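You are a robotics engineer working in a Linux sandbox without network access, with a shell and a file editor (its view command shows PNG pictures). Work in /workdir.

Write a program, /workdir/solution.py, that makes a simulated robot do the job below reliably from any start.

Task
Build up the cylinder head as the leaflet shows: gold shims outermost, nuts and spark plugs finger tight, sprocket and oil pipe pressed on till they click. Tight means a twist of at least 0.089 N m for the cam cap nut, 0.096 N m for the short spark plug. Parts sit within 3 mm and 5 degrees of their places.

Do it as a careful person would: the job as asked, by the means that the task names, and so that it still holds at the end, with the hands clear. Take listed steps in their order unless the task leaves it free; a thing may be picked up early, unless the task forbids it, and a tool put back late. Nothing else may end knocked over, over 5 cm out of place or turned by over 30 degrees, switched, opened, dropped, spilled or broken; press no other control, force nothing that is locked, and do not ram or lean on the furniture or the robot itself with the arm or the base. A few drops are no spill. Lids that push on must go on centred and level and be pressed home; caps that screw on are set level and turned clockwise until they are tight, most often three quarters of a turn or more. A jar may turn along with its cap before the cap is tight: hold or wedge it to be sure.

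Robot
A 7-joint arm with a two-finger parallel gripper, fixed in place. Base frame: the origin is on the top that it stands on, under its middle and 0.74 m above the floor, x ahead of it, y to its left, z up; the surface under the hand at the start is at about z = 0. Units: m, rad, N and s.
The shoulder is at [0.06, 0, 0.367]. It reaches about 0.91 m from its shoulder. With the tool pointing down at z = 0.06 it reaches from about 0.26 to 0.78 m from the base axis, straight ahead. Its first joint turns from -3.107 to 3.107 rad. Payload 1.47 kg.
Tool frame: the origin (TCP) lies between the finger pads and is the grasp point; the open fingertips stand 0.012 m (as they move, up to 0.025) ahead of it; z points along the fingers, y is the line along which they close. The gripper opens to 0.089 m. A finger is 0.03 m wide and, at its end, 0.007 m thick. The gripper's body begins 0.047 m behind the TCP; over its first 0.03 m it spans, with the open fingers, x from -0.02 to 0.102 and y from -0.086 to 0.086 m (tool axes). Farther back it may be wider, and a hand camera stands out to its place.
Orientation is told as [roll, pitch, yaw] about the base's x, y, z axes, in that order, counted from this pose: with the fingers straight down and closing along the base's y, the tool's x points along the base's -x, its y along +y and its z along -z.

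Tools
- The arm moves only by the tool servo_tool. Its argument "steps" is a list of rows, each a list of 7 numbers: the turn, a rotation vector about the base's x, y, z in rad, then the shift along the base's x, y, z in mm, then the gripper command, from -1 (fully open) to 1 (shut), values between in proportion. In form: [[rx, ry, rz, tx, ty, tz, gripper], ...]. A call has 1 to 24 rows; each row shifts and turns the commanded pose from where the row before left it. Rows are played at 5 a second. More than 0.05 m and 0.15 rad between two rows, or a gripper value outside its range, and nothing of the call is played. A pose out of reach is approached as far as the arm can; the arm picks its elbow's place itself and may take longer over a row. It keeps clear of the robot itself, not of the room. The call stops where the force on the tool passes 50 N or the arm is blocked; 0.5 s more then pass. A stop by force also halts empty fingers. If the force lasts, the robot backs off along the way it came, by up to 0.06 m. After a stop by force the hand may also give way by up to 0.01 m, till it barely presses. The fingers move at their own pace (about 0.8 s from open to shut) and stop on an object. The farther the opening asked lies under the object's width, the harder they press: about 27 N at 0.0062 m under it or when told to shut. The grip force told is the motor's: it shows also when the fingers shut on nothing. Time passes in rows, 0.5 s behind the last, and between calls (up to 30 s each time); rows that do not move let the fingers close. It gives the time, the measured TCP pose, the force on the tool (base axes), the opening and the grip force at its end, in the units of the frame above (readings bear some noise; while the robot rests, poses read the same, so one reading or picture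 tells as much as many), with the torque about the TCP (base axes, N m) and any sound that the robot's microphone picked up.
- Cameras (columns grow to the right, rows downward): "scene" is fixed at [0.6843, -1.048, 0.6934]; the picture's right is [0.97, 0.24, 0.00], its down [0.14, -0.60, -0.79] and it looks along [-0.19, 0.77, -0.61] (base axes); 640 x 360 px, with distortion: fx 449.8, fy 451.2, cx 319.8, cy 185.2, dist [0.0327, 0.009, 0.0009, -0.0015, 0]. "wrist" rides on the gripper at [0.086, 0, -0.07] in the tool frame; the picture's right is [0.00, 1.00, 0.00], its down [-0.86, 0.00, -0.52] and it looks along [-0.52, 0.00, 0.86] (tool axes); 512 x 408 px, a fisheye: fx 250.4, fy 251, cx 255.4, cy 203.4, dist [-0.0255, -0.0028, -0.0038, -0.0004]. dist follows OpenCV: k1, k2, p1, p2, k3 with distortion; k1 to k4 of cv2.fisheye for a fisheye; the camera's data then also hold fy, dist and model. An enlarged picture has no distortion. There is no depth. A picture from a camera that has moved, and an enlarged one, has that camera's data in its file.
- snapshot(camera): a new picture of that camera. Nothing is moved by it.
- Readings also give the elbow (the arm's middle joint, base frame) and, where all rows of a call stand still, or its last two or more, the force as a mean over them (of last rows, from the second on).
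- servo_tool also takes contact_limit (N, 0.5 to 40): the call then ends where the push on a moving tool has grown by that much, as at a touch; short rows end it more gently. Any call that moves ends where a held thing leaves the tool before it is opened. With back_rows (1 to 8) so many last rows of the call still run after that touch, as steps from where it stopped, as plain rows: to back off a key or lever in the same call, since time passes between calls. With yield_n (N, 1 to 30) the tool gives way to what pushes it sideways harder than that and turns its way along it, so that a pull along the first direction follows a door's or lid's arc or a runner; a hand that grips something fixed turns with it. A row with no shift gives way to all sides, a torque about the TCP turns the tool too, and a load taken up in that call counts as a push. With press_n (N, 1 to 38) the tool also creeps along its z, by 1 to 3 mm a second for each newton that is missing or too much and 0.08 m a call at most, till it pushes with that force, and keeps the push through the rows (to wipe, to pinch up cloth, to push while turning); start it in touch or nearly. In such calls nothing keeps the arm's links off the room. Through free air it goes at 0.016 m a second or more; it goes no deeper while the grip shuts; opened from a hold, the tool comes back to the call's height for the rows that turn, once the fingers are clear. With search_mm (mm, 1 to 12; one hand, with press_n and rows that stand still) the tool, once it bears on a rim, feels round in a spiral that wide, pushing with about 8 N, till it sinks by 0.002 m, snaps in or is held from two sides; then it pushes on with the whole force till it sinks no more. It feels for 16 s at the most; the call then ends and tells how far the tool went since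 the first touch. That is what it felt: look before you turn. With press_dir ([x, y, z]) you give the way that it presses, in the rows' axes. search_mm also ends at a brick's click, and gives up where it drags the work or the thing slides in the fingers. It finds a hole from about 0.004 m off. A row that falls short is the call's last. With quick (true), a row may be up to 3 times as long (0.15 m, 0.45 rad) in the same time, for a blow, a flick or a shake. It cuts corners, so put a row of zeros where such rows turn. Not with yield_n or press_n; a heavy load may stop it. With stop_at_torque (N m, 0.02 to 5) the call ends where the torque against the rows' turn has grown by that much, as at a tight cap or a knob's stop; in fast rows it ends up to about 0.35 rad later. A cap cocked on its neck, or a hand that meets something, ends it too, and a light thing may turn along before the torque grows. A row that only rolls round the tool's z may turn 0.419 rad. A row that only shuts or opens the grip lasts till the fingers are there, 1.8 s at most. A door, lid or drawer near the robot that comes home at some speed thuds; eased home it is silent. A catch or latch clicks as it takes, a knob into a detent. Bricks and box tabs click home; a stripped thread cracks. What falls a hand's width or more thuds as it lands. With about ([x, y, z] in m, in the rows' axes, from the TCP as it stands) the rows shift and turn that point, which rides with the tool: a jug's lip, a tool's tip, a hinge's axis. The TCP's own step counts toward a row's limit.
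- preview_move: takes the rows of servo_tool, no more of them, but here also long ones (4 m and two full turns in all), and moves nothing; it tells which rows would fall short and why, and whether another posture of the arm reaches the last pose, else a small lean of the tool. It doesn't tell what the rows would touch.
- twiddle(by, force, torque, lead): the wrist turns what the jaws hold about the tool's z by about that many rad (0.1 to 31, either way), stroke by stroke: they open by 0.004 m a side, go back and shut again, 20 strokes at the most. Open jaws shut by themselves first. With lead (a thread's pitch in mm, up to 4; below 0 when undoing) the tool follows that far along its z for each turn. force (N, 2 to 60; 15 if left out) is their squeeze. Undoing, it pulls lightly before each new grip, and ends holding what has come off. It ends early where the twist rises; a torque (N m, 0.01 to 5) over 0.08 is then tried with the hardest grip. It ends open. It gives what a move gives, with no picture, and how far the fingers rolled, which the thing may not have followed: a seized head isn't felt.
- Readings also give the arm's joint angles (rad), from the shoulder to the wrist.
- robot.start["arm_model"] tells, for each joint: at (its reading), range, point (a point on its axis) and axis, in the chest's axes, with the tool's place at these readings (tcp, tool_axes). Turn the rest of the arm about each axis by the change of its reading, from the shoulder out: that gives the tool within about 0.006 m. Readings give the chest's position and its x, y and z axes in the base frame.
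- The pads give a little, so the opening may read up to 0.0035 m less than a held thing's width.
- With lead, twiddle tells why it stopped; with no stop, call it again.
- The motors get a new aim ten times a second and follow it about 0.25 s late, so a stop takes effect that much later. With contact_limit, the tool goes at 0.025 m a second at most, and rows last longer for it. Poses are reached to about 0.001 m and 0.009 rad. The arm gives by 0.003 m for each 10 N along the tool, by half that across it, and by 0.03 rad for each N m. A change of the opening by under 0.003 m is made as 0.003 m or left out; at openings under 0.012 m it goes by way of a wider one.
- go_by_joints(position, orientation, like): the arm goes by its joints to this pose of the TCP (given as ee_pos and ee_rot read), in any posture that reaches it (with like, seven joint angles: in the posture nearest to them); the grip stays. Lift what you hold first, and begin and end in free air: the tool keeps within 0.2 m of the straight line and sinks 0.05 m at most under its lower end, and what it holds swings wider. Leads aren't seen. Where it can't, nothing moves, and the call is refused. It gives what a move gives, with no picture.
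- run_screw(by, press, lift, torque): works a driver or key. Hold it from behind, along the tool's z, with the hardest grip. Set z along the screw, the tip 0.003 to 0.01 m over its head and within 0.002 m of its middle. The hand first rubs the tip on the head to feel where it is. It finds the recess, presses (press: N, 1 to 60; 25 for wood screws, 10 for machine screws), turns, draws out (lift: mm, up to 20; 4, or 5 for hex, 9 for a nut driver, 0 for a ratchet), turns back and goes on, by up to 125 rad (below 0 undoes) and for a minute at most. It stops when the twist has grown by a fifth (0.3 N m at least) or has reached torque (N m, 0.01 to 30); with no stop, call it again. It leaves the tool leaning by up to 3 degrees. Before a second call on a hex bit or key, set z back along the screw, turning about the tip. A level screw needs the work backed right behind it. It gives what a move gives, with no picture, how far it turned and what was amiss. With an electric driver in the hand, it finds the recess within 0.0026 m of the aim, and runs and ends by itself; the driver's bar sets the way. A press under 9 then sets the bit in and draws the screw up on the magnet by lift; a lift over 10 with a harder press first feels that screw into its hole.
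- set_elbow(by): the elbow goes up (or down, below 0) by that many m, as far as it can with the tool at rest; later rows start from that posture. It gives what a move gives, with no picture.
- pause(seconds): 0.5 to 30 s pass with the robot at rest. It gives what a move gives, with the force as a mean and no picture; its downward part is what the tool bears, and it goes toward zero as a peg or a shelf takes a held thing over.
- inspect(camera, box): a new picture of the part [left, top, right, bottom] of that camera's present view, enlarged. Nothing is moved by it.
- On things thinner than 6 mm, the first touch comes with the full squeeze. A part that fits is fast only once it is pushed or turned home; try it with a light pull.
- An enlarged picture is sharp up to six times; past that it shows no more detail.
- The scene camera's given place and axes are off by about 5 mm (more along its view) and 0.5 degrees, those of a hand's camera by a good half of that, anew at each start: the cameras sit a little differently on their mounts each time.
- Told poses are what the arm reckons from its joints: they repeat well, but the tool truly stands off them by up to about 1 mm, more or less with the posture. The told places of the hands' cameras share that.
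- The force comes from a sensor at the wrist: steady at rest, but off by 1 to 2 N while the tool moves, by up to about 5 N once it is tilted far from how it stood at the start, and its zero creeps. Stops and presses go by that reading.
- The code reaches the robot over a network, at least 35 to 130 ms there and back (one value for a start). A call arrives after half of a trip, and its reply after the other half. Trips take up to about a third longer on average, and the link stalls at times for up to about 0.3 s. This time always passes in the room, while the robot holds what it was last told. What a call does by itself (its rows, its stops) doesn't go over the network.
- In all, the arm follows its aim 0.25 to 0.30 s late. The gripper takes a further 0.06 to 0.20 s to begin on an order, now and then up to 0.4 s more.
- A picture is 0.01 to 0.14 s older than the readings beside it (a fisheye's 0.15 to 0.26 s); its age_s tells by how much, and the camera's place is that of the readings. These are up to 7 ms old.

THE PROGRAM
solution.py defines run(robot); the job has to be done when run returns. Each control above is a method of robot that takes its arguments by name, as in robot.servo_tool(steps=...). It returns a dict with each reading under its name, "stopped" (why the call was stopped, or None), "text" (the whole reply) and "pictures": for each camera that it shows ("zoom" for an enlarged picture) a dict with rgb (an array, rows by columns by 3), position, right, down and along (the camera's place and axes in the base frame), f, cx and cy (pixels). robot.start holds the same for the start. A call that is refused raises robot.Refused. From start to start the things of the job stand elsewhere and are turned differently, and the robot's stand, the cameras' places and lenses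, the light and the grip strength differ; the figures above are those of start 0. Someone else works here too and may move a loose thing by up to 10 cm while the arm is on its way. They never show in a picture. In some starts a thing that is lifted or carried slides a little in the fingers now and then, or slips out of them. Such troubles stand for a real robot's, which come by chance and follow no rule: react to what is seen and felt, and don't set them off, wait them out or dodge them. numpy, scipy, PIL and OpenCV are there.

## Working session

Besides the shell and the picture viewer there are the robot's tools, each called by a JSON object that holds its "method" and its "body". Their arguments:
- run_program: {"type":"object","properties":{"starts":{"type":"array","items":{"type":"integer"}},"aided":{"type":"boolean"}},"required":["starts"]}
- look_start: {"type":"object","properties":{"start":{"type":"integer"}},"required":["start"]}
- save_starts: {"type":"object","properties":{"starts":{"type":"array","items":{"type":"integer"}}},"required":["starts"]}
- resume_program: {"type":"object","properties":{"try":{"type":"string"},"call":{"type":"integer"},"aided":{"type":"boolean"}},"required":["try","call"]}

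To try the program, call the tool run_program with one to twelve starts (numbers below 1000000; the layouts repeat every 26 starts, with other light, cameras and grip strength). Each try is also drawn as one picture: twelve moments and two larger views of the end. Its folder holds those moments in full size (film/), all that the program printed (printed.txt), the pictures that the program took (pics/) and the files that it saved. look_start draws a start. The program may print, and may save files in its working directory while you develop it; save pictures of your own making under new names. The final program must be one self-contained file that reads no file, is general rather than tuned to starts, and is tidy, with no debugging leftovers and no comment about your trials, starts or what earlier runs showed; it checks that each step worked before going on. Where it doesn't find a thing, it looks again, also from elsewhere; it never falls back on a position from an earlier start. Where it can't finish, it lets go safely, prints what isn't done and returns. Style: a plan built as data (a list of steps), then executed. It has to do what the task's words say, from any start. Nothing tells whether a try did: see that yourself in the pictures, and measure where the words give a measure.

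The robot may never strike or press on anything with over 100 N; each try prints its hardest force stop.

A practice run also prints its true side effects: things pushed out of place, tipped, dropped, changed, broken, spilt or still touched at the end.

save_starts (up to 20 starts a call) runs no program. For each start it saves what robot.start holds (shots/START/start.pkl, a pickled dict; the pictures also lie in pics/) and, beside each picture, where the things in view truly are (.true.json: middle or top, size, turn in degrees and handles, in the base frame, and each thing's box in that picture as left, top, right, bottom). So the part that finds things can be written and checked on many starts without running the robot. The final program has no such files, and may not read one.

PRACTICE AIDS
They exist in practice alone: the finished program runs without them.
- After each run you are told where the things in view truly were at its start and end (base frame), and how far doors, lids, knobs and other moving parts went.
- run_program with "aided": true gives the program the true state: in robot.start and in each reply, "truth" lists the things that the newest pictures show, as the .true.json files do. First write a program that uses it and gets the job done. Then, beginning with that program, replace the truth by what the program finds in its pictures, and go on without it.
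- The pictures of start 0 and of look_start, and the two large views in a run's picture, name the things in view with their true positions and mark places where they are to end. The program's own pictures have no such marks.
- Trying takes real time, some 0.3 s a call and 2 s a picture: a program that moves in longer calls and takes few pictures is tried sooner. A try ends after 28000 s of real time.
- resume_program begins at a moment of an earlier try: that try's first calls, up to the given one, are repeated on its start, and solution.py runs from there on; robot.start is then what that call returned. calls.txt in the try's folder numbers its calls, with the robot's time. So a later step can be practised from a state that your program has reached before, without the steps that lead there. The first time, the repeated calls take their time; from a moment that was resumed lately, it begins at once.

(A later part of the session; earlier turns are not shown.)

```bash
cd /workdir; cat src/60_grasp.py
```

```text
# ---------------------------------------------------------------- choosing how to take a part and where to put it

HOVER = 40.0
LEAN_RANGE, LEAST_HANDY_LEAN = np.radians((-52, 63)), np.radians(-36)
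# Room beside each pad, distance of the hand from other things, and the dislike of having no more than that.
ROOMS = ((2.0, -4.0, 3.0), (2.5, 0.3, 1.0), (4.0, 1.2, 0.25), (5.0, 3.0, 0.0))
SET_DOWN_COST, AWKWARD = 1.2, 2.5


@dataclass(eq=False)
class Hold:
    tool: np.ndarray    # in the part's frame
    width: float
    cost: float = 0.0
    skew: float = 0.0   # how much wider than that the part is until the pads have turned it square

    def boxes(self, gap):
        return hand_boxes(self.width, self.width + self.skew + 2 * gap)

    @property
    def axial(self):
        return abs(self.tool[2, 2]) > 0.997 and np.hypot(*apply(self.tool, (0, 0, 20))[:2]) < 2.2


@dataclass
class Stance:
    tool: np.ndarray
    opening: float
    cost: float
    way: np.ndarray     # from there to where the hand hovers before and after


@dataclass
class Move:
    hold: Hold
    pick: Stance
    put: Stance
    in_hand: np.ndarray     # the part in the tool frame
    to_seat: bool = False

    @property
    def cost(self):
        return self.hold.cost + self.pick.cost + self.put.cost


@lru_cache
def holds_of(kind):
    """Every way of pinching the part in which nothing but the pads touches it."""
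    holds = []
    for point, closing, width, dislike in kind.pinches:
        frame = pose(point) @ turn(align(EY, closing) if closing[1] > -1 else PI * EZ)
        boxes = hand_boxes(width + 1.5, width + 1.5)
        for swing, aside, bite in itertools.product(headings(360, 10), (0, -6, 6, -11, 11), kind.bites):
            tool = frame @ rot_y(swing) @ shift(-aside, 0, bite - finger_reach(width))
            if not touches(boxes, apply(inv(tool), kind.shape.skin), 0 * HAND_MARGINS):
                holds.append(Hold(tool, width, dislike + 0.003 * aside ** 2 + 0.02 * (max(kind.bites) - bite)))
    return holds


def retreat_of(tool):
    """The way out of a pinch: as nearly upward as the pads allow."""
    return unit(EZ - tool[2, 1] * tool[:3, 1])


def settled(kind, T, head):
    """How a part that is let go at that pose comes to lie."""
    up = T[:3, :3] @ kind.ups[np.argmax(kind.ups @ T[2, :3])]
    weight = apply(T, kind.shape.balance)
    return shift(*weight[:2], ground(apply(inv(head), weight))) @ resting(kind.shape, turn(align(up, EZ)) @ pose(rotation=T[:3, :3]))


class Planner:
    def __init__(self, bench):
        self.bench, self.arm = bench, bench.arm
        self.shunned = []   # tool poses at which something went wrong

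    def ranked(self, tools, extra=0.0):
        """The tool poses that the arm may well reach, the handiest first: (cost, pose)."""
        x, y, z, place = np.moveaxis(tools[:, :3], -1, 0)
        lean, bank = np.arctan2(x[:, 2], -z[:, 2]), np.arcsin(y[:, 2].clip(-1, 1))
        wrist = (place - 200 * z - self.arm.shoulder)[:, :2]
        side = np.abs(wrap(heading_of(y.T) + PI / 2 - heading_of(wrist.T)))
        stretch = self.arm.stretch(tools)
        cost = extra + lean ** 2 * np.where(lean < 0, 1.6, 0.8) + 5 * bank ** 2 + 0.04 * side ** 2
        cost += 2 * (side - 2.6).clip(0) + 6 * (stretch - 0.92).clip(0) + (lean < LEAST_HANDY_LEAN)
        for T in self.shunned:
            cost += 0.8 * np.exp(-(((tools - T)[:, :3] / (0.5, 0.5, 0.5, 15)) ** 2).sum((1, 2)))
        valid = ((LEAN_RANGE[0] < lean) & (lean < LEAN_RANGE[1]) & (np.abs(bank) < 0.7) & (side < 3.0)
                 & (stretch < FULL_STRETCH) & (np.linalg.norm(wrist, axis=1) > NEAREST_WRIST))
        return [(cost[k], tools[k]) for k in np.argsort(cost) if valid[k]]

    def room(self, tool, hold, cloud, way=None, way_in=np.zeros(3)):
        """The best stance at the pose that the hand can get to and leave that way (else upward), and get to from `way_in`."""
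        stance, way = None, HOVER * retreat_of(tool) if way is None else way
        path = [s * way for s in (0, 0.3, 0.6, 1)] + [way + 40 * EZ] + [way_in, way_in / 2] * int(way_in.any())
        for gap, margin, dislike in ROOMS:
            boxes = hold.boxes(gap)
            if not all(self.bench.is_clear(pose(offset) @ tool, boxes, cloud, margin, min(margin, 0.3)) for offset in path):
                break
            stance = Stance(tool, hold.width + hold.skew + 2 * gap, dislike, way)
        return stance

    def comes_free(self, part, way, cloud):
        """Whether the part, taken out that way and then upward, gets past what hangs over it. It slides off a stud."""
        shape = part.kind.shape
        roof = cloud[cloud[:, 2] > apply(part.pose, shape.corners)[:, 2].max() + 1]
        roof = roof[np.linalg.norm((roof - part.centre)[:, :2], axis=1) < shape.radius + np.linalg.norm(way[:2])]
        roof = roof[nearness(roof, [(STUDS, self.bench.head)]) > 0.5]
        path = [s * way for s in (0.3, 0.6, 1)] + [way + z * EZ for z in (12, 24, 36, 48)]
        return part.fitted or not any((shape.distance(apply(inv(part.pose), roof - offset)) < 0).any() for offset in path)

    def room_to_take(self, part, tool, hold, cloud):
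        """The best stance for lifting the part; a hand that leans far may instead draw it back from under something."""
        stances = [self.room(tool, hold, cloud)]
        if tool[2, 2] > -0.8 and (stances[0] is None or stances[0].cost > 1 or not self.comes_free(part, stances[0].way, cloud)):
            back = np.cross(tool[:3, 1], retreat_of(tool))
            drawn = self.room(tool, hold, cloud, -55 * back * np.sign(back @ tool[:3, 2]) + 6 * retreat_of(tool))
            stances.append(drawn and replace(drawn, cost=drawn.cost + 0.8))
        return min((stance for stance in stances if stance and self.comes_free(part, stance.way, cloud)), key=lambda s: s.cost, default=None)

    def best_stance(self, ranked, part, hold, cloud, limit, taking=False, way_in=np.zeros(3), dislike=lambda T: 0):
        best, screens = None, [(shape, inv(T)) for shape, T in self.bench.bodies([part]) if shape.radius > 100]
        for cost, tool in ranked:
            if cost >= limit:
                break
            stance = self.room_to_take(part, tool, hold, cloud) if taking else self.room(tool, hold, cloud, way_in=way_in)
            if stance:
                hover = pose(stance.way) @ tool
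                points, eye = apply(tool @ inv(hold.tool), part.kind.shape.core[:8]), apply(hover, CAMERA[:3, 3])
                hidden = np.any([shape.hides(apply(S, points), apply(S, eye)) for shape, S in screens], axis=0)
                stance.cost += cost + 1.2 * hidden.mean() * (not way_in.any())
                stance.cost += stance.cost < limit and dislike(tool @ inv(hold.tool))
                if stance.cost < limit and all(self.bench.posture(T, cloud) is not None for T in (tool, hover, pose(way_in) @ tool)):
                    best, limit = stance, stance.cost
        return best

    def choose(self, part, holds, puts_for, limit=np.inf, **terms):
        """The cheapest move; `puts_for` ranks the tool poses at which a hold may put the part."""
        cloud, options, best = self.bench.obstacles([part]), [], None
        for hold in holds:
            picks = self.ranked(part.pose @ part.kind.symmetries @ hold.tool)
            puts = picks and puts_for(hold)
            if puts:
                options.append((hold.cost + picks[0][0] + puts[0][0], hold, picks, puts))
        for least, hold, picks, puts in sorted(options, key=lambda option: option[0]):
            if least >= limit:
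                break
            pick = self.best_stance(picks, part, hold, cloud, limit - hold.cost - puts[0][0], taking=True)
            put = pick and self.best_stance(puts, part, hold, cloud, limit - hold.cost - pick.cost, **terms)
            if put:
                best = Move(hold, pick, put, inv(pick.tool) @ part.pose)
                limit = best.cost
        return best

    def move_for(self, part, step):
        """Straight to the seat where that is handy, else first to a better place or attitude on the bench."""
        direct = self.to_seat(part, step)
        if direct and (part.fitted or len(part.kind.homes) == 1 or direct.cost < AWKWARD + part.troubles):
            return direct
        return self.move_aside(part, step, direct)

    def move_aside(self, part, step, rival=None):
        move = self.to_bench(part, step, holds_of(part.kind), rival) or rival
        if move is None or move.pick.cost > AWKWARD:
            move = self.to_bench(part, step, self.odd_holds(part), move) or move
        return move

    def odd_holds(self, part):
        """Shallow and skewed pinches, for a part that lies where the plain ones can't get it."""
        kind, holds, rng = part.kind, [], np.random.default_rng(part.troubles)
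        skin, cloud = apply(part.pose, kind.shape.skin), self.bench.obstacles([part])
        for _ in range(20000):
            point, closing, width, dislike = kind.pinches[rng.integers(len(kind.pinches))]
            frame = part.pose @ rng.choice(kind.symmetries) @ pose(point)
            closing = frame[:3, :3] @ closing
            skew, lean, aside, bite = rng.uniform((-0.7, LEAST_HANDY_LEAN, -13, 2.5), (0.7, 0.9, 13, 6))
            heading = heading_of(closing) + rng.choice((-PI / 2, PI / 2)) + skew * abs(skew) / 0.7
            tool = pose(frame[:3, 3]) @ downward(heading, lean) @ shift(-aside, 0, bite - finger_reach(width))
            if abs(closing[2]) < 0.4 and self.ranked(tool[None]):
                x, y, z = apply(inv(tool), skin).T
                span = 2 * np.abs(y[(np.abs(x) < 16) & (z < finger_reach(width) + 1)]).max(initial=width / 2)
                hold = Hold(inv(part.pose) @ tool, width, dislike + 0.003 * aside ** 2 + 0.2 * (6 - bite) + 2 * skew ** 2, span - width)
                if span < 80 and self.room_to_take(part, tool, hold, cloud):
                    holds.append(hold)
            if len(holds) == 200:
                break
        return holds

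    def to_seat(self, part, step, limit=np.inf):
        bench, holds = self.bench, holds_of(part.kind)
        if step.thread and (part.fitted or not step.stands):
            cloud, home = bench.obstacles([part]), step.pose_at(bench.head, 0)
            holds = [hold for hold in holds if hold.axial and all(
                bench.is_clear(T, hold.boxes(4), cloud, -1, 0) for T in home @ rolls(12) @ hold.tool)]
        seats = step.pose_at(bench.head, step.thread + step.play - 1.5) @ rolls(ROUND if step.thread else step.kind.spins)
        move = self.choose(part, holds, lambda hold: self.ranked(seats @ hold.tool), limit, way_in=step.out(bench.head) * step.standoff)
        return move and replace(move, to_seat=True)

    def to_press(self, part):
        """The stance in which the shut fingertips bear on the top of a fitted part."""
        hold = Hold(shift(z=part.kind.shape.corners[:, 2].max() + finger_reach(0)) @ INVERTED, 0)
        return self.best_stance(self.ranked(part.pose @ rolls(4) @ hold.tool), part, hold, self.bench.obstacles([part]), np.inf)

    def to_bench(self, part, step, holds, rival):
        """A move, cheaper than the rival, that sets the part down on a free spot, as nearly in its final attitude as may be."""
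        if not part.kind.rests:
            return None
        spots, top, cloud, known = self.free_spots(part), step.seat[2, :3], self.bench.obstacles([part]), {}

        def dislike(T):
            T = settled(part.kind, T, self.bench.head)
            key = tuple(np.r_[apply(T, part.kind.shape.balance) / 20, 5 * T[:3, :3] @ top].round())
            if key not in known:
                known[key] = 0 if abs(T[2, :3] @ top) > 0.5 else self.cost_of_lying(part, T, step, cloud)
            return known[key]

        limit = rival.cost if rival else np.inf
        return self.choose(part, holds, lambda hold: self.bench_puts(part, hold, spots, top), limit, dislike=dislike)

    def cost_of_lying(self, part, T, step, cloud):
        """How hard it is to go on with a part that is left lying at that pose: it must be stood up, or go straight to its seat."""
        top = step.seat[2, :3]
        if (part.kind.ups @ top).max() < 0.5:
            before, part.pose = part.pose, T
            onward, part.pose = self.to_seat(part, step, AWKWARD - 0.3), before
            return 0 if onward else AWKWARD
        probe = pose(apply(T, part.kind.shape.centre) + 3 * EZ) @ downward(heading_of(T[:3, :3] @ top), -0.5) @ shift(z=-25)
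        handy = self.ranked(probe[None])
        is_open = handy and handy[0][0] < 0.8 and self.room(probe, Hold(probe, 30), cloud)
        return 0 if is_open and self.bench.posture(probe, cloud) is not None else np.inf

    def put_away(self, part, hold, step):
        """Where a part that is in the hand may be set down; None for one that is better put back."""
        puts = [] if len(part.kind.homes) == 1 else self.bench_puts(part, hold, self.free_spots(part), step.seat[2, :3])
        return self.best_stance(puts, part, hold, self.bench.obstacles([part]), np.inf)

    def bench_puts(self, part, hold, spots, top):
        """Ranked tool poses that set the part down. It may be let go leaning by less than would topple it."""
        kind, found = part.kind, []
        frames = np.array([pose(spot) @ roll for spot in spots for roll in rolls(ROUND)]).reshape(-1, 4, 4)
        turns, corners = np.arccos((kind.ups @ top).clip(-1, 1)), corners_of(hold.boxes(4))
        for (x, y, z), still_to_turn in zip(kind.ups @ hold.tool[:3, :3], turns - turns.min()):
            lean = np.arctan2(x, -z)
            for left in np.radians((0, 10, 20, 28)) if abs(y) < 0.05 else ():
                tool = downward(0, lean - np.sign(lean) * left)
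                tool = pose(resting(kind.shape, tool @ inv(hold.tool))[:3, 3] - (tool @ inv(hold.tool))[:3, 3]) @ tool
                if left <= abs(lean) and (apply(tool, corners)[:, 2] > np.repeat(HAND_MARGINS, 8) + 1).all():
                    found += self.ranked(frames @ tool, 3 * left ** 2 + 4 * still_to_turn + SET_DOWN_COST)
        return sorted(found, key=lambda put: put[0])

    def free_spots(self, part):
        """A few places with room all round, well within reach and near the part."""
        bench = self.bench
        local = grid((-420, 421), (-100, 230), 0, 15).reshape(-1, 3)
        local[:, 2] = ground(local)
        around = box((-1, 1), (-1, 1), (0,)) * (part.kind.shape.radius + 12)
        local = local[(ground(local[:, None] + around) == local[:, 2:]).all(1) & (OVERHANG.distance(local) > 15)]
        places, cloud = apply(bench.head, local), bench.obstacles([part])
        room = cKDTree(cloud[cloud[:, 2] > BOARD_TOP + 1, :2]).query(places[:, :2])[0] - part.kind.shape.radius
        reach = np.linalg.norm((places - self.arm.shoulder)[:, :2], axis=1)
        cost = (np.linalg.norm(places - part.centre, axis=1) / 400 / max(part.troubles, 1) + (60 - room).clip(0) / 20 + (130 - room).clip(0) / 200
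                + (np.abs(reach - 500) - 120).clip(0) / 50 + (local[:, 2] == 0) * (0.4 + (-40 - local[:, 1]).clip(0) / 50))
        spots = []
        for k in np.argsort(cost):
            if room[k] > 20 and len(spots) < 6 and all(np.linalg.norm(places[k] - spot) > 50 + 25 * len(spots) for spot in spots):
                spots.append(places[k])
        return spots
```

```bash
cd /workdir; cat src/47_parts.py src/50_bench.py
```

```text
def ground(points):
    """The height of the table or the board under points of the head frame."""
    return BOARD_TOP * ((np.abs(points[..., 0]) < BOARD_X[1]) & (points[..., 1] > BOARD_Y[0]) & (points[..., 1] < BOARD_Y[1]))


def resting(shape, attitude):
    """The pose in that attitude with the weight over the origin and the lowest point on z = 0."""
    return shift(*-apply(attitude, shape.balance)[:2], -apply(attitude, shape.corners)[:, 2].min()) @ attitude


def showing(views, point, border=0):
    return [view for view in views if view.shows(view.project(point), border)]


def tinted(kind, views, points, anywhere=False):
    """How much of the kind's colour shows around the points, from 0 to 1, in the view that shows most."""
    shares = [np.zeros(points.shape[:2])]
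    for view in views if kind.tint else ():
        colour = np.clip((np.log(view.rgb + np.float32(12)) @ np.float32(kind.tint) - 0.85) / 0.3, 0, 1)
        blur = 4 * view.scale_at(points.mean((0, 1)))
        shares.append(view.sample(cv2.GaussianBlur(colour * (view.free | anywhere), (0, 0), blur), view.project(points)))
    return np.max(shares, axis=0)


def sweep(kind, views, head, x, y):
    """Places in the ranges (head frame) where a part of that kind may lie, the likeliest first."""
    grain, tile, found = 2.0, 100, []
    poses = [resting(kind.shape, rot_z(a) @ attitude) for attitude, angles in kind.rests for a in angles]
    for u, v in itertools.product(np.arange(*x, tile), np.arange(*y, tile)):
        places = grid((u - 4, u + tile + 4), (v - 4, v + tile + 4), 0, grain)
        places[..., 2] = ground(places)
        middle = np.array([u + tile / 2, v + tile / 2, 8])
        near = showing(views, apply(head, middle), -60)
        moves = (places - middle) @ head[:3, :3].T
        score = np.max([match_map(kind.shape, head @ pose(middle) @ T, near, moves, grain) for T in poses], axis=0)
        score += 100 * tinted(kind, near, apply(head, places + (0, 0, 6)))
        peaks = (score >= cv2.dilate(score, np.ones((9, 9)))) & (score > 15)
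        found += zip(score[peaks], apply(head, places[peaks]))
    places = np.array([place for _, place in sorted(found, key=lambda f: -f[0])])
    return [p for k, p in enumerate(places) if (np.linalg.norm(places[:k, :2] - p[:2], axis=1) > 0.5 * kind.shape.radius + 4).all()]


def nearness(points, bodies):
    """A lower bound of each point's distance from the bodies, below 0 inside."""
    return np.min([shape.distance(apply(inv(T), points)) for shape, T in bodies], axis=0)


def is_stable(kind, T, head, bodies):
    """Whether a part at that pose lies flat, or else has the board's edge or another thing to lean on."""
    points = apply(T, kind.shape.skin)
    return ((kind.ups @ T[2, :3]).max() > 0.9994 or np.ptp(ground(apply(inv(head), points))) > 0
            or nearness(points, bodies).min() < 3)


def identify(kind, place, views, head, screens, reach=8, tries=4):
    """The likeliest ways in which a part of that kind lies near the place."""
    shape, local = kind.shape, apply(inv(head), place)
    views = showing(views, place, -10)
    guesses = []
    for height in np.unique(ground(local + box((-1, 1), (-1, 1), (0,)) * shape.radius)):
        for k, (attitude, angles) in enumerate(kind.rests + kind.props):
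            slid = [slide(shape, shift(*place[:2], height) @ resting(shape, rot_z(a) @ attitude), views, reach, 1.5) for a in angles]
            scores = np.array([score for score, _ in slid])
            peaks = np.flatnonzero(scores >= np.maximum(np.roll(scores, 1), np.roll(scores, -1)))
            guesses += [(*slid[peak], k >= len(kind.rests)) for peak in peaks]
    guesses.sort(key=lambda g: -g[0] * (0.9 if g[2] else 1))
    return [refine(shape, T, views, slack=(9, 9, 3, 0.1, 0.1, 0.3) if is_propped else (9, 9, 0.15, 0.003, 0.003, 0.3), screens=screens)
            for _, T, is_propped in guesses[:tries]]


def find_parts(wanted, views, head, bodies, x, y, convinces):
    """Looks for so many parts of each kind in the ranges (head frame) and gives the likeliest: (kind, fit)."""
    for view in views:
        view.explain(bodies, head)
    fits = [(kind, max(identify(kind, place, views, head, bodies), key=lambda fit: fit.evidence))
            for kind, count in wanted.items() for place in sweep(kind, views, head, x, y)[:count + 4]]
    found = []
    for kind, fit in sorted(fits, key=lambda f: -f[1].evidence / np.sqrt(f[0].shape.girth)):
        others = bodies + [(BOARD, head)] + [(k.shape, f.pose) for k, f in found]
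        missing = wanted[kind] > sum(k is kind for k, _ in found)
        if missing and convinces(kind, fit) and (nearness(apply(fit.pose, kind.shape.core), others) < 0).mean() < 0.25:
            found.append((kind, fit))
    return found


@lru_cache
def attitudes_of(kind):
    """The attitudes in which the part rests, and enough others to come near to any in which it may lean."""
    ends = [np.eye(4)] + [kind.twin] * (kind.twin is not None)
    alike = Rotation.from_matrix([(end @ S)[:3, :3] for end in ends for S in kind.symmetries])
    found = [Rotation.from_matrix((rot_z(a) @ attitude)[:3, :3]) for attitude, angles in kind.rests for a in angles]
    pool = Rotation.random(20000, random_state=0)
    pool = pool[(pool.as_matrix()[:, 2] @ np.vstack([kind.ups, EZ]).T).max(1) > 0.7].as_quat()
    for attitude in found:
        pool = pool[np.abs(pool @ (attitude * alike).as_quat().T).max(1) < np.cos(0.13)]
        if attitude is found[-1] and len(pool):
            found.append(Rotation.from_quat(pool[0]))
    return [pose(rotation=attitude.as_matrix()) @ pose(-kind.shape.centre) for attitude in found]


def find_on_head(kind, views, head, bodies):
    """The likeliest way in which a part of that kind lies on the head, whichever way up."""
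    shape, grain, guesses = kind.shape, np.clip(kind.shape.radius / 12, 2, 4), []
    cell = box(*(np.arange(-half, half, grain) for half in (30, 38, 18))) @ head[:3, :3].T
    for view in views:
        view.explain_head(bodies, head)
    for middle in apply(head, box((-85, -25, 35, 95), (-55, 20), (80, 116))):
        gaps = nearness(middle + cell, bodies)
        moves = cell[None, (gaps > -3) & (gaps < shape.radius + 2)]
        if moves.size:
            colour, best = 60 * tinted(kind, views, middle + moves), []
            for T in attitudes_of(kind):
                score = (match_map(shape, pose(middle) @ T, views, moves, grain) + colour)[0]
                best.append((score.max(), pose(middle + moves[0, score.argmax()]) @ T))
            guesses += sorted(best, key=lambda guess: -guess[0])[:8]
    fits = [refine(shape, T, views, (2 * grain, 3, 2, 1.2, 0.8), screens=bodies) for _, T in sorted(guesses, key=lambda guess: -guess[0])[:40]]

    def is_borne(fit):
        core = apply(fit.pose, shape.core)
        sunk = (nearness(core, bodies) < 0) & (nearness(core, [(HOLES, head)]) > 0)
        return sunk.mean() < 0.2 and nearness(apply(fit.pose, shape.skin), bodies).min() < 2.5

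    return max(filter(is_borne, fits), key=lambda fit: fit.evidence, default=Fit(head))


def edge_support(shape, T, views, screens, reaches=(1.2, 0.8)):
    """How well the edges alone bear out the pose, when each picture may shift it a little."""
    fits = [refine(shape, T, [view], reaches, (1, 1, 1, 0.02, 0.02, 0.02), screens=screens) for view in views]
    found, length = sum(fit.match * fit.length for fit in fits), sum(fit.length for fit in fits)
    return Fit(T, found / max(length, 1e-6), (found - CHANCE * length) / 1.5, length)


def right_way_round(kind, T, views, screens):
    """By how much the pictures speak for the pose rather than for its twin."""
    this, other = (edge_support(kind.shape, guess, views, screens, (1.2, 0.8, 0.4)) for guess in (T, T @ kind.twin))
    return this.evidence - other.evidence


def tint_of(kind, T, views):
    return tinted(kind, views, apply(T, kind.shape.centre)[None, None], anywhere=True).item()


# ---------------------------------------------------------------- the bench: what stands where, and free ways

HAND_MARGINS = np.array([0, 0.3, 1, 2] * 2 + [2, 2, 2, 4, 2, 4, 6])
ARM_RADII = np.array([100, 95, 88, 80, 76, 76, 76, 68])     # from the elbow to the wrist, and at the flange
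UNIT_CUBE = box((0, 1), (0, 1), (0, 1)) > 0
ARM_BASE = Shape([rod(100, 330, 68, 12) + (60, 0, 0), box((-140, 142), (-135, 220), (0, 102))], spacing=10)


@dataclass(eq=False)
class Part:
    kind: Kind
    pose: np.ndarray
    fitted: bool = False    # on the head
    looks: int = 0          # how often it was examined where it now lies
    troubles: int = 0       # tries with it that came to nothing, and times set down

    @property
    def centre(self):
        return apply(self.pose, self.kind.shape.centre)


def corners_of(boxes):
    return np.where(UNIT_CUBE, boxes[:, 1:], boxes[:, :1]).reshape(-1, 3)


def touches(boxes, points, margins):
    points = points[(np.abs(points - (boxes.max((0, 1)) + boxes.min((0, 1))) / 2) < np.ptp(boxes, axis=(0, 1)) / 2 + 20).all(1)]
    x, y, z = points.T.copy()
    for (lo, hi), m in zip(boxes, margins):
        if ((z < hi[2] + m) & (z > lo[2] - m) & (x < hi[0] + m) & (x > lo[0] - m) & (y < hi[1] + m) & (y > lo[1] - m)).any():
            return True
    return False


class Bench:
    """The kit as last seen, and the hand's ways through it."""

    def __init__(self, hand):
        self.hand, self.arm = hand, hand.arm
        self.head = np.eye(4)
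        self.leaflet = None
        self.parts = []
        self.held, self.in_hand = None, None

    def move_head(self, head):
        for part in self.parts:
            if ground(apply(inv(self.head), part.centre)):
                part.pose = head @ inv(self.head) @ part.pose
        self.head = head

    def bodies(self, without=()):
        found = [(HEAD, self.head), (FIXTURES, self.head), (ARM_BASE, np.eye(4))] + [(LEAFLET, self.leaflet)] * (self.leaflet is not None)
        return found + [(part.kind.shape, part.pose) for part in self.parts if part is not self.held and part not in without]

    def obstacles(self, without=()):
        return np.vstack([apply(T, shape.skin) for shape, T in self.bodies(without) + [(PEGS, self.head)]]
                         + [apply(self.head, BOARD.points[BOARD.points[:, 2] > 14])])

    def height_over_ground(self, points):
        return np.minimum(BOARD.distance(apply(inv(self.head), points)), points[:, 2])

    def is_clear(self, tool, boxes, cloud, margin, headroom):
        """Whether the boxes that ride on the tool keep a margin from the cloud, and headroom over board and table."""
        margins = np.append(HAND_MARGINS, 0)[:len(boxes)]
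        if (self.height_over_ground(apply(tool, corners_of(boxes))) < np.repeat(margins + headroom, 8).clip(0)).any():
            return False
        return not touches(boxes, apply(inv(tool), cloud), (margins + margin).clip(0))

    def arm_room(self, joints, cloud):
        """The gap between the arm and the things on the bench, up to 50 mm."""
        points = self.arm.forward(joints)[1]
        links = np.vstack([np.linspace(points[3], points[4], 7), points[6]])
        high = cloud[(cloud[:, 2] > (links[:, 2] - ARM_RADII).min() - 50) & (np.hypot(cloud[:, 0] - 60, cloud[:, 1]) > 80)]
        return min((cdist(high, links) - ARM_RADII).min(initial=50), (links[:, 2] - ARM_RADII).min() - 10)

    def posture(self, tool, cloud):
        """Joint angles for the pose with the elbow up and the arm clear of the room, or None."""
        joints = self.arm.solve(tool)
        return joints if joints is not None and self.arm_room(joints, cloud) > 0 else None

    def hand_volume(self, opening=None):
        boxes = hand_boxes(*sorted((self.hand.opening, self.hand.opening if opening is None else opening)))
        if self.held:
            corners = apply(self.in_hand, self.held.kind.shape.corners)
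            boxes = np.vstack([boxes, [(corners.min(0), corners.max(0))]])
        return boxes

    def ways(self, goal):
        """Paths to the goal on which the hand is clear, the lowest first: a pose for each row."""
        start, cloud, boxes = self.hand.aim, self.obstacles(), self.hand_volume()
        likelier = self.arm.roll_between(start, goal, self.hand.joints[6])
        nearest = min(NEAREST_WRIST, *(np.linalg.norm(self.arm.wrist_offset(T)) for T in (start, goal)))
        floors = np.arange(min(start[2, 3], goal[2, 3]), 450, 20)
        for by_upright, roll, floor in itertools.product((False, True), (likelier, likelier - np.copysign(2 * PI, likelier)), floors):
            up, over = (shift(z=max(0, floor - T[2, 3])) @ T for T in (start, goal))
            across = between(up, over, 45, roll, parts=2)
            if by_upright:
                a, b = (turned_about(T, T[:3, 3], align(T[:3, 2], -EZ)) for T in (up, over))
                across = between(up, a, parts=2) + between(a, b, 45, roll + wrap(shortest_roll(a, b) - roll), 2) + between(b, over, parts=2)
            across = [self.arm.kept_out(T, nearest) for T in across]
            if all(self.is_clear(T, boxes, cloud, 8, 34) for T in [up] + across[::-1]):
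                rise = between(start, up) + [up] if floor > start[2, 3] else []
                yield rise + across[1::2] + ([over] + between(over, goal) if floor > goal[2, 3] else [])

    def legs(self, path):
        """The path, split where the elbow has to be raised; None if the arm can't follow it clear of the room."""
        arm, joints, cloud, legs = self.arm, self.hand.joints, self.obstacles(), [[]]
        least_room, least_slack = min(0, self.arm_room(joints, cloud)) - 5, min(0.05, arm.slack(joints).min()) - 0.02
        for T in path:
            onward = arm.servoed(joints, T)
            is_tight = self.arm_room(onward, cloud) < 50 or arm.slack(onward).min() < 0.1
            if arm.swivel(onward) > (0.35 if is_tight else 0.8) and np.abs((raised := arm.raised(joints)) - joints).max() > 0.2:
                onward = arm.servoed(raised, T)
                legs.append([])
            is_reached = np.linalg.norm(pose_error(arm.forward(onward)[0], T)) < 3
            if not is_reached or self.arm_room(onward, cloud) < least_room or arm.slack(onward).min() < least_slack:
                return None
            legs[-1].append(T)
            joints = onward
        return legs

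    def route(self, goal):
        return next(filter(None, map(self.legs, self.ways(goal))), None)

    def play(self, legs):
        if not legs:
            raise Setback("no free way")
        for k, leg in enumerate(legs):
            if k:
                self.hand.raise_elbow()
            if leg and not self.hand.follow(leg, rests=leg is legs[-1]):
                raise Setback("stopped on the way")

    def unwind(self):
        """Brings joints that have turned against each other back to the plain posture, high above the bench."""
        hand, arm, cloud, boxes = self.hand, self.arm, self.obstacles(), self.hand_volume()
        outward = arm.outward(hand.aim[:3, 3])
        side = wrap(heading_of(hand.aim[:, 1]) + PI / 2 - outward).clip(-2.5, 2.5)
        above = shift(*arm.shoulder[:2]) @ rot_z(outward) @ shift(450, 0, 345) @ downward(side)
        plain = arm.solve(above)
        for T in next(self.ways(above), []):
            hand.follow([T])
            if all(self.arm_room(q, cloud) > 10 and self.is_clear(arm.forward(q)[0], boxes, cloud, 40, 120)
                   for q in np.linspace(hand.joints, plain, 16)):
                break
        for joints in np.linspace(hand.joints, plain, 2 + int(np.abs(plain - hand.joints)[:6].max() / 1.1))[1:]:
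            hand.by_joints(joints)

    def make_opening(self, opening):
        """Sets the fingers, as far above their present place as they need room for it."""
        hand, cloud, boxes = self.hand, self.obstacles(), self.hand_volume(opening)
        lift = next((z for z in range(0, 300, 20) if self.is_clear(shift(z=z) @ hand.aim, boxes, cloud, 8, 34)), 0)
        if lift:
            self.play([between(hand.aim, shift(z=lift) @ hand.aim)])
        if abs(opening - hand.opening) < 3.5:   # the fingers make no small changes
            hand.set_opening(opening + 7)
        hand.set_opening(opening)

    def travel(self, goal, opening=None):
        hand = self.hand
        if opening is not None and abs(opening - hand.opening) > 0.7:
            self.make_opening(opening)
        if (np.abs(hand.joints[[2, 4]]) > (1.6, 2.4)).any() or not (legs := self.route(goal)):
            self.unwind()
            legs = self.route(goal)
        self.play(legs)
        hand.settle(goal)

    def viewpoint(self, point, away, side=0.0, slant=0.0):
        """A tool pose whose camera sees the point. `side` turns the camera's side away from outward,
        `slant` turns its sight from straight down toward that side; both give way where the arm needs it."""
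        cloud, boxes = self.obstacles(), self.hand_volume()
        choices = itertools.product((0, 0.5, -0.5, 1, -1), (0, 0.3, -0.3, 0.6, -0.6), (1, 1.3))
        for turned, leant, farther in sorted(choices, key=lambda c: abs(c[0]) + 1.2 * abs(c[1]) + 2 * c[2]):
            T = downward(self.arm.outward(point) + side + turned, BEST_SIGHT + slant + leant)
            T = pose(point - apply(T @ pose(CAMERA[:3, 3]) @ rot_y(-BEST_SIGHT), (0, 0, away * farther))) @ T
            if self.is_clear(T, boxes, cloud, 25, 40) and self.posture(T, cloud) is not None:
                return T
        raise Setback("no place to look from")

    def look(self, point, radius, away, side=0.0, slant=0.0):
        self.travel(self.viewpoint(point, away, side, slant))
        return self.hand.picture(point, radius)
```

```bash
cd /workdir; cat src/25_kinds.py src/40_hand.py
```

```text
@dataclass(eq=False)
class Kind:
    name: str
    shape: Shape
    count: int
    pinches: tuple          # where the pads may bear: (point between them, closing direction, width, dislike)
    spins: int = 1          # in how many rolls about its z it is gripped alike
    rests: tuple = ()       # how it may lie: (attitude with the long side along x, headings to try)
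    props: tuple = ()       # the same, for when it is propped on something
    tint: tuple = None      # weights of log red, green and blue that come to over 1 on it
    flip: np.ndarray = None  # turns it end for end, where both ends are alike
    twin: np.ndarray = None  # turns it end for end, where the ends only look alike
    hollow: bool = False    # open at the top end only, which tells it from its twin
    bites: tuple = (4, 7)   # how far the fingertips pass the point between the pads
    snug: bool = False      # the pads only just fit between two shoulders, and try a little aside if they catch on one
    sway: float = 0.0       # how far it may roll on a round pinch as the pads close
    homes: tuple = ()       # the poses, in the head frame, at which the kit's holders keep it

    @cached_property
    def symmetries(self):
        ends = [np.eye(4)] + [self.flip] * (self.flip is not None)
        return np.array([end @ roll for end in ends for roll in rolls(self.spins)])

    @cached_property
    def ups(self):
        """The directions in the part that point up when it lies at rest."""
        found = [attitude[2, :3] @ S[:3, :3] for attitude, _ in self.rests for S in self.symmetries] + [-EZ] * (self.twin is not None)
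        return np.unique(np.round(found, 3) + 0.0, axis=0)


def headings(span, step):
    return np.radians(np.arange(0, span, step))


def rolls(count):
    return np.array([rot_z(a) for a in headings(360, 360 / count)])


def end_for_end(length):
    return shift(z=length) @ rot_x(PI)


def propped(rests, slopes):
    return tuple((rot_y(slope) @ attitude, angles) for attitude, angles in rests for slope in slopes)


ROUND = 24
UPRIGHT, INVERTED, ON_SIDE, ON_FLAT = np.eye(4), rot_x(PI), rot_x(PI / 2), ALONG_X @ rot_z(PI / 6)
GOLD, BLUE = (0.7, 0.7, -1.4), (-2, 0, 2)
PLUG_RESTS = ((ON_FLAT, headings(360, 10)),)
CAP_RESTS = (UPRIGHT, headings(180, 10)), (INVERTED, headings(180, 10)), (ON_SIDE, headings(360, 10))
KINDS = {kind.name: kind for kind in (
    Kind("plug", PLUG, 2, [((0, 0, 42), EY, 12, 0), ((0, 0, 49), EY, 12, 0), ((0, 0, 58), EY, 10.6, 0.4), ((0, 0, 7), EY, 13.6, 1),
                           ((0, 0, 25), EY, 23, 1), ((0, 0, 36), EZ, 74, 1.2)], ROUND,
         PLUG_RESTS, propped(PLUG_RESTS, (-0.3, -0.15, 0.15, 0.3))),
    Kind("tappet", TAPPET, 4, [((0, 0, 20), EY, 27, 0), ((0, 0, 10), EY, 27, 0.1), ((0, 0, 12), EZ, 24, 0.5)], ROUND,
         ((UPRIGHT, [0]), (ON_FLAT, headings(180, 15))), twin=end_for_end(24), hollow=True),
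    Kind("nut", NUT, 4, [((0, 0, z), *across) for z in (10, 3) for across in ((EY, 13, 0), (EX, 15, 0.6))], 6,
         ((UPRIGHT, headings(60, 20)), (ON_FLAT, headings(180, 20))), tint=GOLD, twin=end_for_end(13)),
    Kind("cap", CAP, 2, [((0, 0, 10), EX, 64, 0), ((0, 0, 11), EY, 18, 0.2)]
         + [((22, 0, 9), s * axis, width, 0.6) for s in (-1, 1) for axis, width in ((EY, 18), (EZ, 16))], 2,
         CAP_RESTS, propped(CAP_RESTS, (-0.33, 0.33))),
    *(Kind(name, SHIM, 2, [((0, 0, 2), EY, 22, 0)], ROUND, ((UPRIGHT, [0]),), ((rot_y(0.45), headings(360, 20)),), tint,
           end_for_end(4), bites=(2.6, 1.4), homes=tuple(shift(x, -26.4, 23) for x in POSTS))
      for name, tint in (("gold shim", GOLD), ("blue shim", BLUE))),
    Kind("camshaft", CAMSHAFT, 1, [((0, 0, 0), s * EY, 17.4, 0) for s in (-1, 1)], rests=((ALONG_X, headings(360, 4)),),
         snug=True, homes=(shift(0, 131.6, 75) @ ALONG_X,)),
    Kind("spacer", SPACER, 1, [((0, 0, 0), EY, 28, 0), ((0, 0, 2), EY, 28, 0.5)], ROUND, ((UPRIGHT, [0]), (ALONG_X, headings(180, 15))),
         flip=INVERTED, homes=(shift(225.2, 3.6, 35) @ ALONG_X,)),
    Kind("sprocket", SPROCKET, 1, [((0, 0, 0), EY, 55, 0)], ROUND, ((UPRIGHT, [0]),),
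         flip=INVERTED, homes=(shift(290.2, 3.6, 48) @ ALONG_X,)),
    Kind("oil pipe", PIPE, 1, [((0, 0, 47), EY, 12.6, 0), ((0, 0, 30), EX, 51, 1)], 2, ((ON_SIDE, headings(360, 10)),),
         sway=0.06, homes=(shift(250, 97.5, 20.6),)))}
SHIMS = KINDS["gold shim"], KINDS["blue shim"]


@dataclass(eq=False)
class Step:
    """One part and its place on the head."""
    kind: Kind
    seat: np.ndarray        # the part's pose when home, in the head frame
    engage: float           # how far short of the seat it can first touch
    push: float             # the force at which a push toward the seat ends, N
    play: float = 2.2       # how far short of the seat it may be let go
    thread: float = 0.0     # the last mm of the way that are screwed
    clicks: tuple = ()      # the forces with which it is pressed, one after another, till it clicks
    pressed_free: bool = False  # pressed with shut fingertips, as it would slide in the grip
    feels: bool = False     # held firmly enough to feel round for its hole
    overhangs: bool = False  # loose parts are moved out from under it first
    way_out: tuple = (0, 0, 1)
    part: "Part" = None     # the part that is on the seat or on its way in
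    fast: bool = False      # screwed tight or clicked

    def __str__(self):
        return f"{self.kind.name} at ({self.seat[0, 3]:.0f}, {self.seat[1, 3]:.0f})"

    @property
    def stands(self):
        """Whether the part stays in its hole when it is let go before it is fast."""
        return self.engage - self.thread > 4

    @property
    def guided(self):
        """Whether a hole or a pin leads the part to its seat."""
        return self.engage > 3

    @property
    def standoff(self):
        return self.engage + 14

    def out(self, head):
        return head[:3, :3] @ self.way_out

    def axes(self, head):
        """Two directions across the way in, and the way out."""
        return head[:3, :3] @ turn(align(EZ, self.way_out))[:3, :3]

    def pose_at(self, head, gap):
        return pose(self.out(head) * gap) @ head @ self.seat

    def correction(self, T, goal):
        """The move that takes the part from pose T to the goal; a round or threaded part keeps its roll."""
        spin = align(T[:3, 2], goal[:3, 2]) if self.thread or self.kind.spins == ROUND else rotvec_between(T, goal)
        return pose(goal[:3, 3] - T[:3, 3]) @ turned_about(np.eye(4), T[:3, 3], spin)

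    def gap_of(self, head, T):
        """How far a part at that pose is short of the seat, and how far beside the way in."""
        offset = apply(T, self.kind.shape.centre) - apply(head @ self.seat, self.kind.shape.centre)
        return offset @ self.out(head), np.linalg.norm(np.cross(offset, self.out(head)))

    def has_reached(self, head, T, gap):
        short, aside = self.gap_of(head, T)
        return short < gap and aside < 2.5

    def is_entered(self, head, T):
        """Whether a part at that pose stands square in the way in."""
        goal = nearest_to(T, self.pose_at(head, 0) @ self.kind.symmetries)
        return self.has_reached(head, T, self.engage + 2) and np.trace(self.correction(T, goal)) > 3.98


def build_plan():
    """The leaflet's steps, in its order."""
    return [
        *(Step(KINDS["tappet"], shift(x, 0, 63), engage=14, push=7, play=2.5, feels=True) for x in BORES),
        *(Step(KINDS["gold shim" if abs(x) == max(BORES) else "blue shim"], shift(x, 0, 86), engage=1.5, push=3, play=4) for x in BORES),
        Step(KINDS["camshaft"], shift(z=CAM_AXIS) @ ALONG_X, engage=11, push=10, overhangs=True),
        *(Step(KINDS["cap"], shift(x, 0, CAM_AXIS) @ rot_z(PI / 2), engage=24, push=8) for x in SADDLES),
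        *(Step(KINDS["nut"], shift(x, s * STUD_Y, 119), engage=8, push=3, thread=7) for x in SADDLES for s in (-1, 1)),
        Step(KINDS["spacer"], shift(108.5, 0, CAM_AXIS) @ ALONG_X, engage=30, push=5, feels=True, way_out=(1, 0, 0)),
        Step(KINDS["sprocket"], shift(121.5, 0, CAM_AXIS) @ ALONG_X, engage=19, push=8, play=3.5, clicks=(12, 20, 26), feels=True,
             way_out=(1, 0, 0)),
        Step(KINDS["oil pipe"], shift(0, PORT_Y, 69.5), engage=7.5, push=4, play=3.5, clicks=(24, 35), pressed_free=True),
        *(Step(KINDS["plug"], shift(x, PLUG_Y, 48.7), engage=11.3, push=4, play=4.2, thread=5) for x in SADDLES)]

# ---------------------------------------------------------------- the arm and its hand

FULL_OPENING = 88.8
TOOL_AT_ZERO = pose(rotation=np.diag([-1.0, 1, -1]))
CAMERA = pose((86.3, 0, -69.4), np.column_stack([(0, 1, 0), (-0.8553, 0, -0.5182), (-0.5182, 0, 0.8553)]))
BEST_SIGHT = 0.25      # the angle to the tool's z at which the camera's view is freest of the fingers
NEAREST_WRIST = 205.0  # to the first joint's axis
FULL_STRETCH = 0.995
LEVER = 300.0          # the shift that counts as much as a turn of one rad


class Setback(Exception):
    """A try did not work, and another may."""


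class DeadEnd(Exception):
    """No further try is of use."""


def downward(heading, tilt=0.0):
    """Fingers down, the camera's side toward `heading` and lifted by `tilt`."""
    return rot_z(heading) @ rot_y(-tilt) @ rot_x(PI)


def pose_error(T, goal):
    return np.r_[goal[:3, 3] - T[:3, 3], LEVER * rotvec_between(T, goal)]


def finger_reach(opening):
    return float(np.interp(opening, (35, 50, 70, FULL_OPENING), (25, 23.2, 19, 12.6)))


def grip_command(opening):
    return float(np.clip(1 - 2 * opening / FULL_OPENING, -1, 1))


def hand_boxes(narrow, wide):
    """Boxes (low corner, high corner) around the hand while its opening lies between the two."""
    tip, back, a, b = finger_reach(narrow), finger_reach(wide) - 43, narrow / 2, wide / 2
    fingers = [((-15, a, back), (15, b + 7, tip)), ((-11, a, back), (11, b + 12.5, tip - 6)),
               ((-14, a, -50), (14, b + 22, tip - 41)), ((-14, a, -90), (14, min(b + 45, 78), tip - 50))]
    mirrored = [((lo[0], -hi[1], lo[2]), (hi[0], -lo[1], hi[2])) for lo, hi in fingers]
    body = [((-22, -54, -62), (22, 54, -47)), ((-30, -54, -85), (30, 54, -60)), ((-38, -54, -150), (38, 54, -80)),
            ((66, -22, -108), (106, 22, -52)), ((30, -10, -125), (80, 10, -78)), ((-62, -25, -125), (-30, 25, -70)),
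            ((-45, -45, -295), (45, 45, -150))]
    return np.array(fingers + mirrored + body, float)


@lru_cache
def fingers_shape(opening):
    boxes = hand_boxes(opening, opening)[:10] + [[-0.7], [0.7]]
    return Shape([box(*b.T) for b in boxes], spacing=50)


class Kinematics:
    def __init__(self, start):
        model = start["arm_model"]
        chest = pose(np.array(start["chest position"]) * 1000, np.array(start["chest axes"]).T)
        self.zero, self.limits = np.array(model["at"]), np.array(model["range"])
        self.points = apply(chest, np.array(model["point"]) * 1000)
        self.axes = unit(np.array(model["axis"]) @ chest[:3, :3].T)
        self.tool = chest @ pose(np.array(model["tcp"]) * 1000, np.array(model["tool_axes"]).T)
        self.shoulder = self.points[1]
        upper, fore = np.linalg.norm(self.points[[3, 4]] - self.points[[1, 3]], axis=1)
        self.span = upper + fore

    def forward(self, joints):
        """The tool's pose, a point on each joint's axis, and how the tool moves with each joint."""
        turns = Rotation.from_rotvec(self.axes * (joints - self.zero)[:, None]).as_matrix()
        frames = [np.eye(4)]
        for point, R in zip(self.points, turns):
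            frames.append(frames[-1] @ pose(point - R @ point, R))
        tool, frames = frames[-1] @ self.tool, np.array(frames[:-1])
        points = np.einsum("kij,kj->ki", frames[:, :3, :3], self.points) + frames[:, :3, 3]
        axes = np.einsum("kij,kj->ki", frames[:, :3, :3], self.axes)
        return tool, points, np.vstack([np.cross(axes, tool[:3, 3] - points).T, LEVER * axes.T])

    def slack(self, joints):
        return np.minimum(joints - self.limits[:, 0], self.limits[:, 1] - joints)

    def swivel(self, joints):
        """How far the elbow has swung aside from the top."""
        _, shoulder, _, elbow, wrist, *_ = self.forward(joints)[1]
        a, b = (unit(np.cross(wrist - shoulder, v)) for v in (elbow - shoulder, EZ))
        return np.arccos(np.clip(a @ b, -1, 1))

    def servoed(self, joints, T):
        """The joints after the tool has gone on to a pose near by: they move as little as they can."""
        for _ in range(3):
            tool, _, J = self.forward(joints)
            joints = joints + J.T @ np.linalg.solve(J @ J.T + 25 * np.eye(6), pose_error(tool, T))
        return joints

    def raised(self, joints):
        """The joints after the elbow has gone up with the tool at rest."""
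        T = self.forward(joints)[0]
        for _ in range(40):
            idle = 0.12 * np.linalg.svd(self.forward(joints)[2])[2][-1]
            lower, higher = (self.forward(joints + s * idle)[1][3, 2] for s in (-1, 1))
            if abs(higher - lower) < 3 or self.slack(joints).min() < 0:
                break
            joints = self.servoed(joints + np.sign(higher - lower) * idle, T)
        return joints

    def outward(self, point):
        return heading_of(point - self.shoulder)

    def wrist_offset(self, T):
        return (apply(T, (0, 0, -200)) - self.shoulder)[:2]

    def kept_out(self, T, nearest):
        offset = self.wrist_offset(T)
        return shift(*(unit(offset) * max(0, nearest - np.linalg.norm(offset)))) @ T

    def roll_between(self, A, B, last_joint):
        """The turn about the tool's z from A to B, the way round that the last joint, at its present angle, allows."""
        roll = shortest_roll(A, B)
        a, b = (self.nearest_joints(T)[0] for T in (A, B))
        wanted = b[6] - last_joint - wrap(a[6] - last_joint) - wrap(b[0] - a[0])
        return wanted + wrap(roll - wanted)

    def stretch(self, T):
        """Roughly how far the wrist is from the shoulder, as a share of the arm's length."""
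        z = T[..., :3, 2]
        flange = T[..., :3, 3] - 247 * z - self.shoulder
        across = flange - (flange * z).sum(-1, keepdims=True) * z
        return np.linalg.norm(flange - 76 * unit(across), axis=-1) / self.span

    def nearest_joints(self, T):
        """Joint angles with the elbow up, and by how much they miss the pose."""
        q = np.array([heading_of(self.wrist_offset(T)), 0.3, 0, 1.7, 0, 1.0, 0])
        q[6] = shortest_roll(self.forward(q)[0], T)
        for _ in range(40):
            tool, _, J = self.forward(q)
            error = np.r_[pose_error(tool, T), -10 * q[2], -3 * q[4]]
            J = np.vstack([J, 10 * np.eye(7)[2], 3 * np.eye(7)[4]])
            step = np.linalg.solve(J.T @ J + 60 * np.eye(7), J.T @ error)
            q += step * min(1, 0.5 / max(np.abs(step).max(), 1e-9))
            if np.abs(step).max() < 3e-3:
                break
        q[6] = wrap(q[6])
        return q, np.linalg.norm(error[:6])

    def solve(self, T):
        """Joint angles with room to spare in every joint, or None."""
        if self.stretch(T) > FULL_STRETCH or np.linalg.norm(self.wrist_offset(T)) < NEAREST_WRIST:
            return None
        q, miss = self.nearest_joints(T)
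        return q if miss < 2 and (self.slack(q) > (0.1, 0.1, 0.1, 0.06, 0.1, 0.1, 0.06)).all() else None


class Hand:
    """Moves the tool and keeps the newest readings. `aim` is the pose last commanded."""

    def __init__(self, robot):
        self.robot = robot
        self.arm = Kinematics(robot.start)
        self.lens = robot.start["pictures"]["wrist"]
        self.mounting = np.eye(4)
        self.command = -1.0
        self.heard_click = False
        self.read(robot.start)
        self.aim = self.tool

    def read(self, reply):
        self.tool = pose(np.array(reply["ee_pos"]) * 1000, Rotation.from_euler("xyz", reply["ee_rot"]).as_matrix()) @ TOOL_AT_ZERO
        self.joints = np.array(reply["joint angles"])
        self.opening = reply["opening"] * 1000
        self.force = np.array(reply["contact_force"])
        self.text = reply["text"]
        self.heard_click |= bool(re.search("heard:.*(snap|click)", self.text))
        self.stopped = bool(reply["stopped"]) or "out of reach" in self.text
        if "held thing left the tool" in self.text:
            self.aim = self.tool
            raise Setback("it slipped out of the fingers")

    def follow(self, path, rests=0, **options):
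        """Plays one row for each pose. Tells whether the last one was reached without a stop."""
        path = [T for A, B in zip([self.aim] + path, path) for T in between(A, B, 49.5, stride=0.149)]
        path += (path[-1:] or [self.aim]) * rests
        for start in range(0, len(path), 24):
            rows = []
            for T in path[start:start + 24]:
                rows.append([*map(float, rotvec_between(self.aim, T)), *map(float, T[:3, 3] - self.aim[:3, 3]), self.command])
                self.aim = T
            self.read(self.robot.servo_tool(steps=rows, **options))
            if self.stopped:
                self.aim = self.tool
                return False
        return True

    def line(self, goal, pace=45.0, rests=0, **options):
        return self.follow(between(self.aim, goal, pace), rests, **options)

    def settle(self, goal):
        """In free air: makes up for what the commanded pose has drifted from the measured one."""
        if distance(self.tool, self.aim) > 1.5 or np.linalg.norm(rotvec_between(self.tool, self.aim)) > 0.012:
            self.aim = self.tool
            self.line(goal, rests=1)

    def by_joints(self, joints):
        goal = self.arm.forward(joints)[0]
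        angles = Rotation.from_matrix((goal @ inv(TOOL_AT_ZERO))[:3, :3]).as_euler("xyz")
        self.read(self.robot.go_by_joints(position=(goal[:3, 3] / 1000).tolist(), orientation=angles.tolist(), like=joints.tolist()))
        self.aim = self.tool

    def raise_elbow(self):
        self.read(self.robot.set_elbow(by=0.3))
        self.aim = self.tool

    def advance(self, goal, pace, force):
        """Goes to the goal unless something holds the tool up; a mere brush doesn't end the move."""
        for _ in range(4):
            before = self.tool
            if self.line(goal, pace, contact_limit=force) or distance(self.tool, before) < 1 or distance(self.tool, goal) < 1:
                break

    def ease(self, free_force):
        """Gives way until the force is as it was in free air."""
        for _ in range(3):
            push = self.force - free_force
            if np.linalg.norm(push) > 3:
                self.line(pose(push / 3.3) @ self.aim, 5, rests=1)

    def set_opening(self, opening):
        self.command = grip_command(opening)
        self.follow([], rests=1)

    def twiddle(self, angle, torque, lead):
        """Tells how far the fingers rolled, and whether the twist ended it. The jaws are left open."""
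        self.read(self.robot.twiddle(by=angle, force=15, torque=torque, lead=lead))
        self.aim, self.command = self.tool, grip_command(self.opening)
        rolled = re.search(r"fingers rolled: (-?[\d.]+)", self.text)
        return float(rolled[1]) if rolled else 0.0, "rose to the torque" in self.text

    def picture(self, point, radius):
        """An enlarged picture of the ball of that radius around the point."""
        local = apply(inv(self.tool @ CAMERA @ self.mounting), point)
        angle = np.arctan2(np.linalg.norm(local[:2]), local[2])
        bent = angle * (1 + sum(k * angle ** (2 * i + 2) for i, k in enumerate(self.lens["dist"])))
        middle = unit(local[:2]) * bent * self.lens["f"] + (self.lens["cx"], self.lens["cy"])
        half = max(36.0, self.lens["f"] * np.arctan(radius / np.linalg.norm(local)))
        size = np.array(self.lens["rgb"].shape[1::-1])
        middle = np.clip(middle, 20, size - 20)
        corners = np.clip([middle - half, middle + half], 0, size).round().ravel()
        reply = self.robot.inspect(camera="wrist", box=[int(c) for c in corners])
        view = View(reply["pictures"]["zoom"], self.mounting)
        view.tool = view.told @ inv(CAMERA)
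        view.fingers = [(fingers_shape(round(self.opening)), view.tool)]
        return view


def shortest_roll(A, B):
    swung = turn(align(A[:3, 2], B[:3, 2])) @ A
    return heading_of(swung[:3, :3].T @ B[:3, 0])


def between(A, B, pace=45.0, roll=None, parts=1, stride=0.14):
    """Poses from A to B, `parts` to a row: the tool's z swings straight over while the tool rolls about it."""
    swing, way = align(A[:3, 2], B[:3, 2]), B[:3, 3] - A[:3, 3]
    roll = shortest_roll(A, B) if roll is None else roll
    n = parts * (int(max(np.linalg.norm(way) / pace, np.hypot(roll, np.linalg.norm(swing)) / stride)) + 1)
    return [pose(A[:3, 3] + way * s, (turn(swing * s) @ A @ rot_z(roll * s))[:3, :3]) for s in np.arange(1, n + 1) / n]
```

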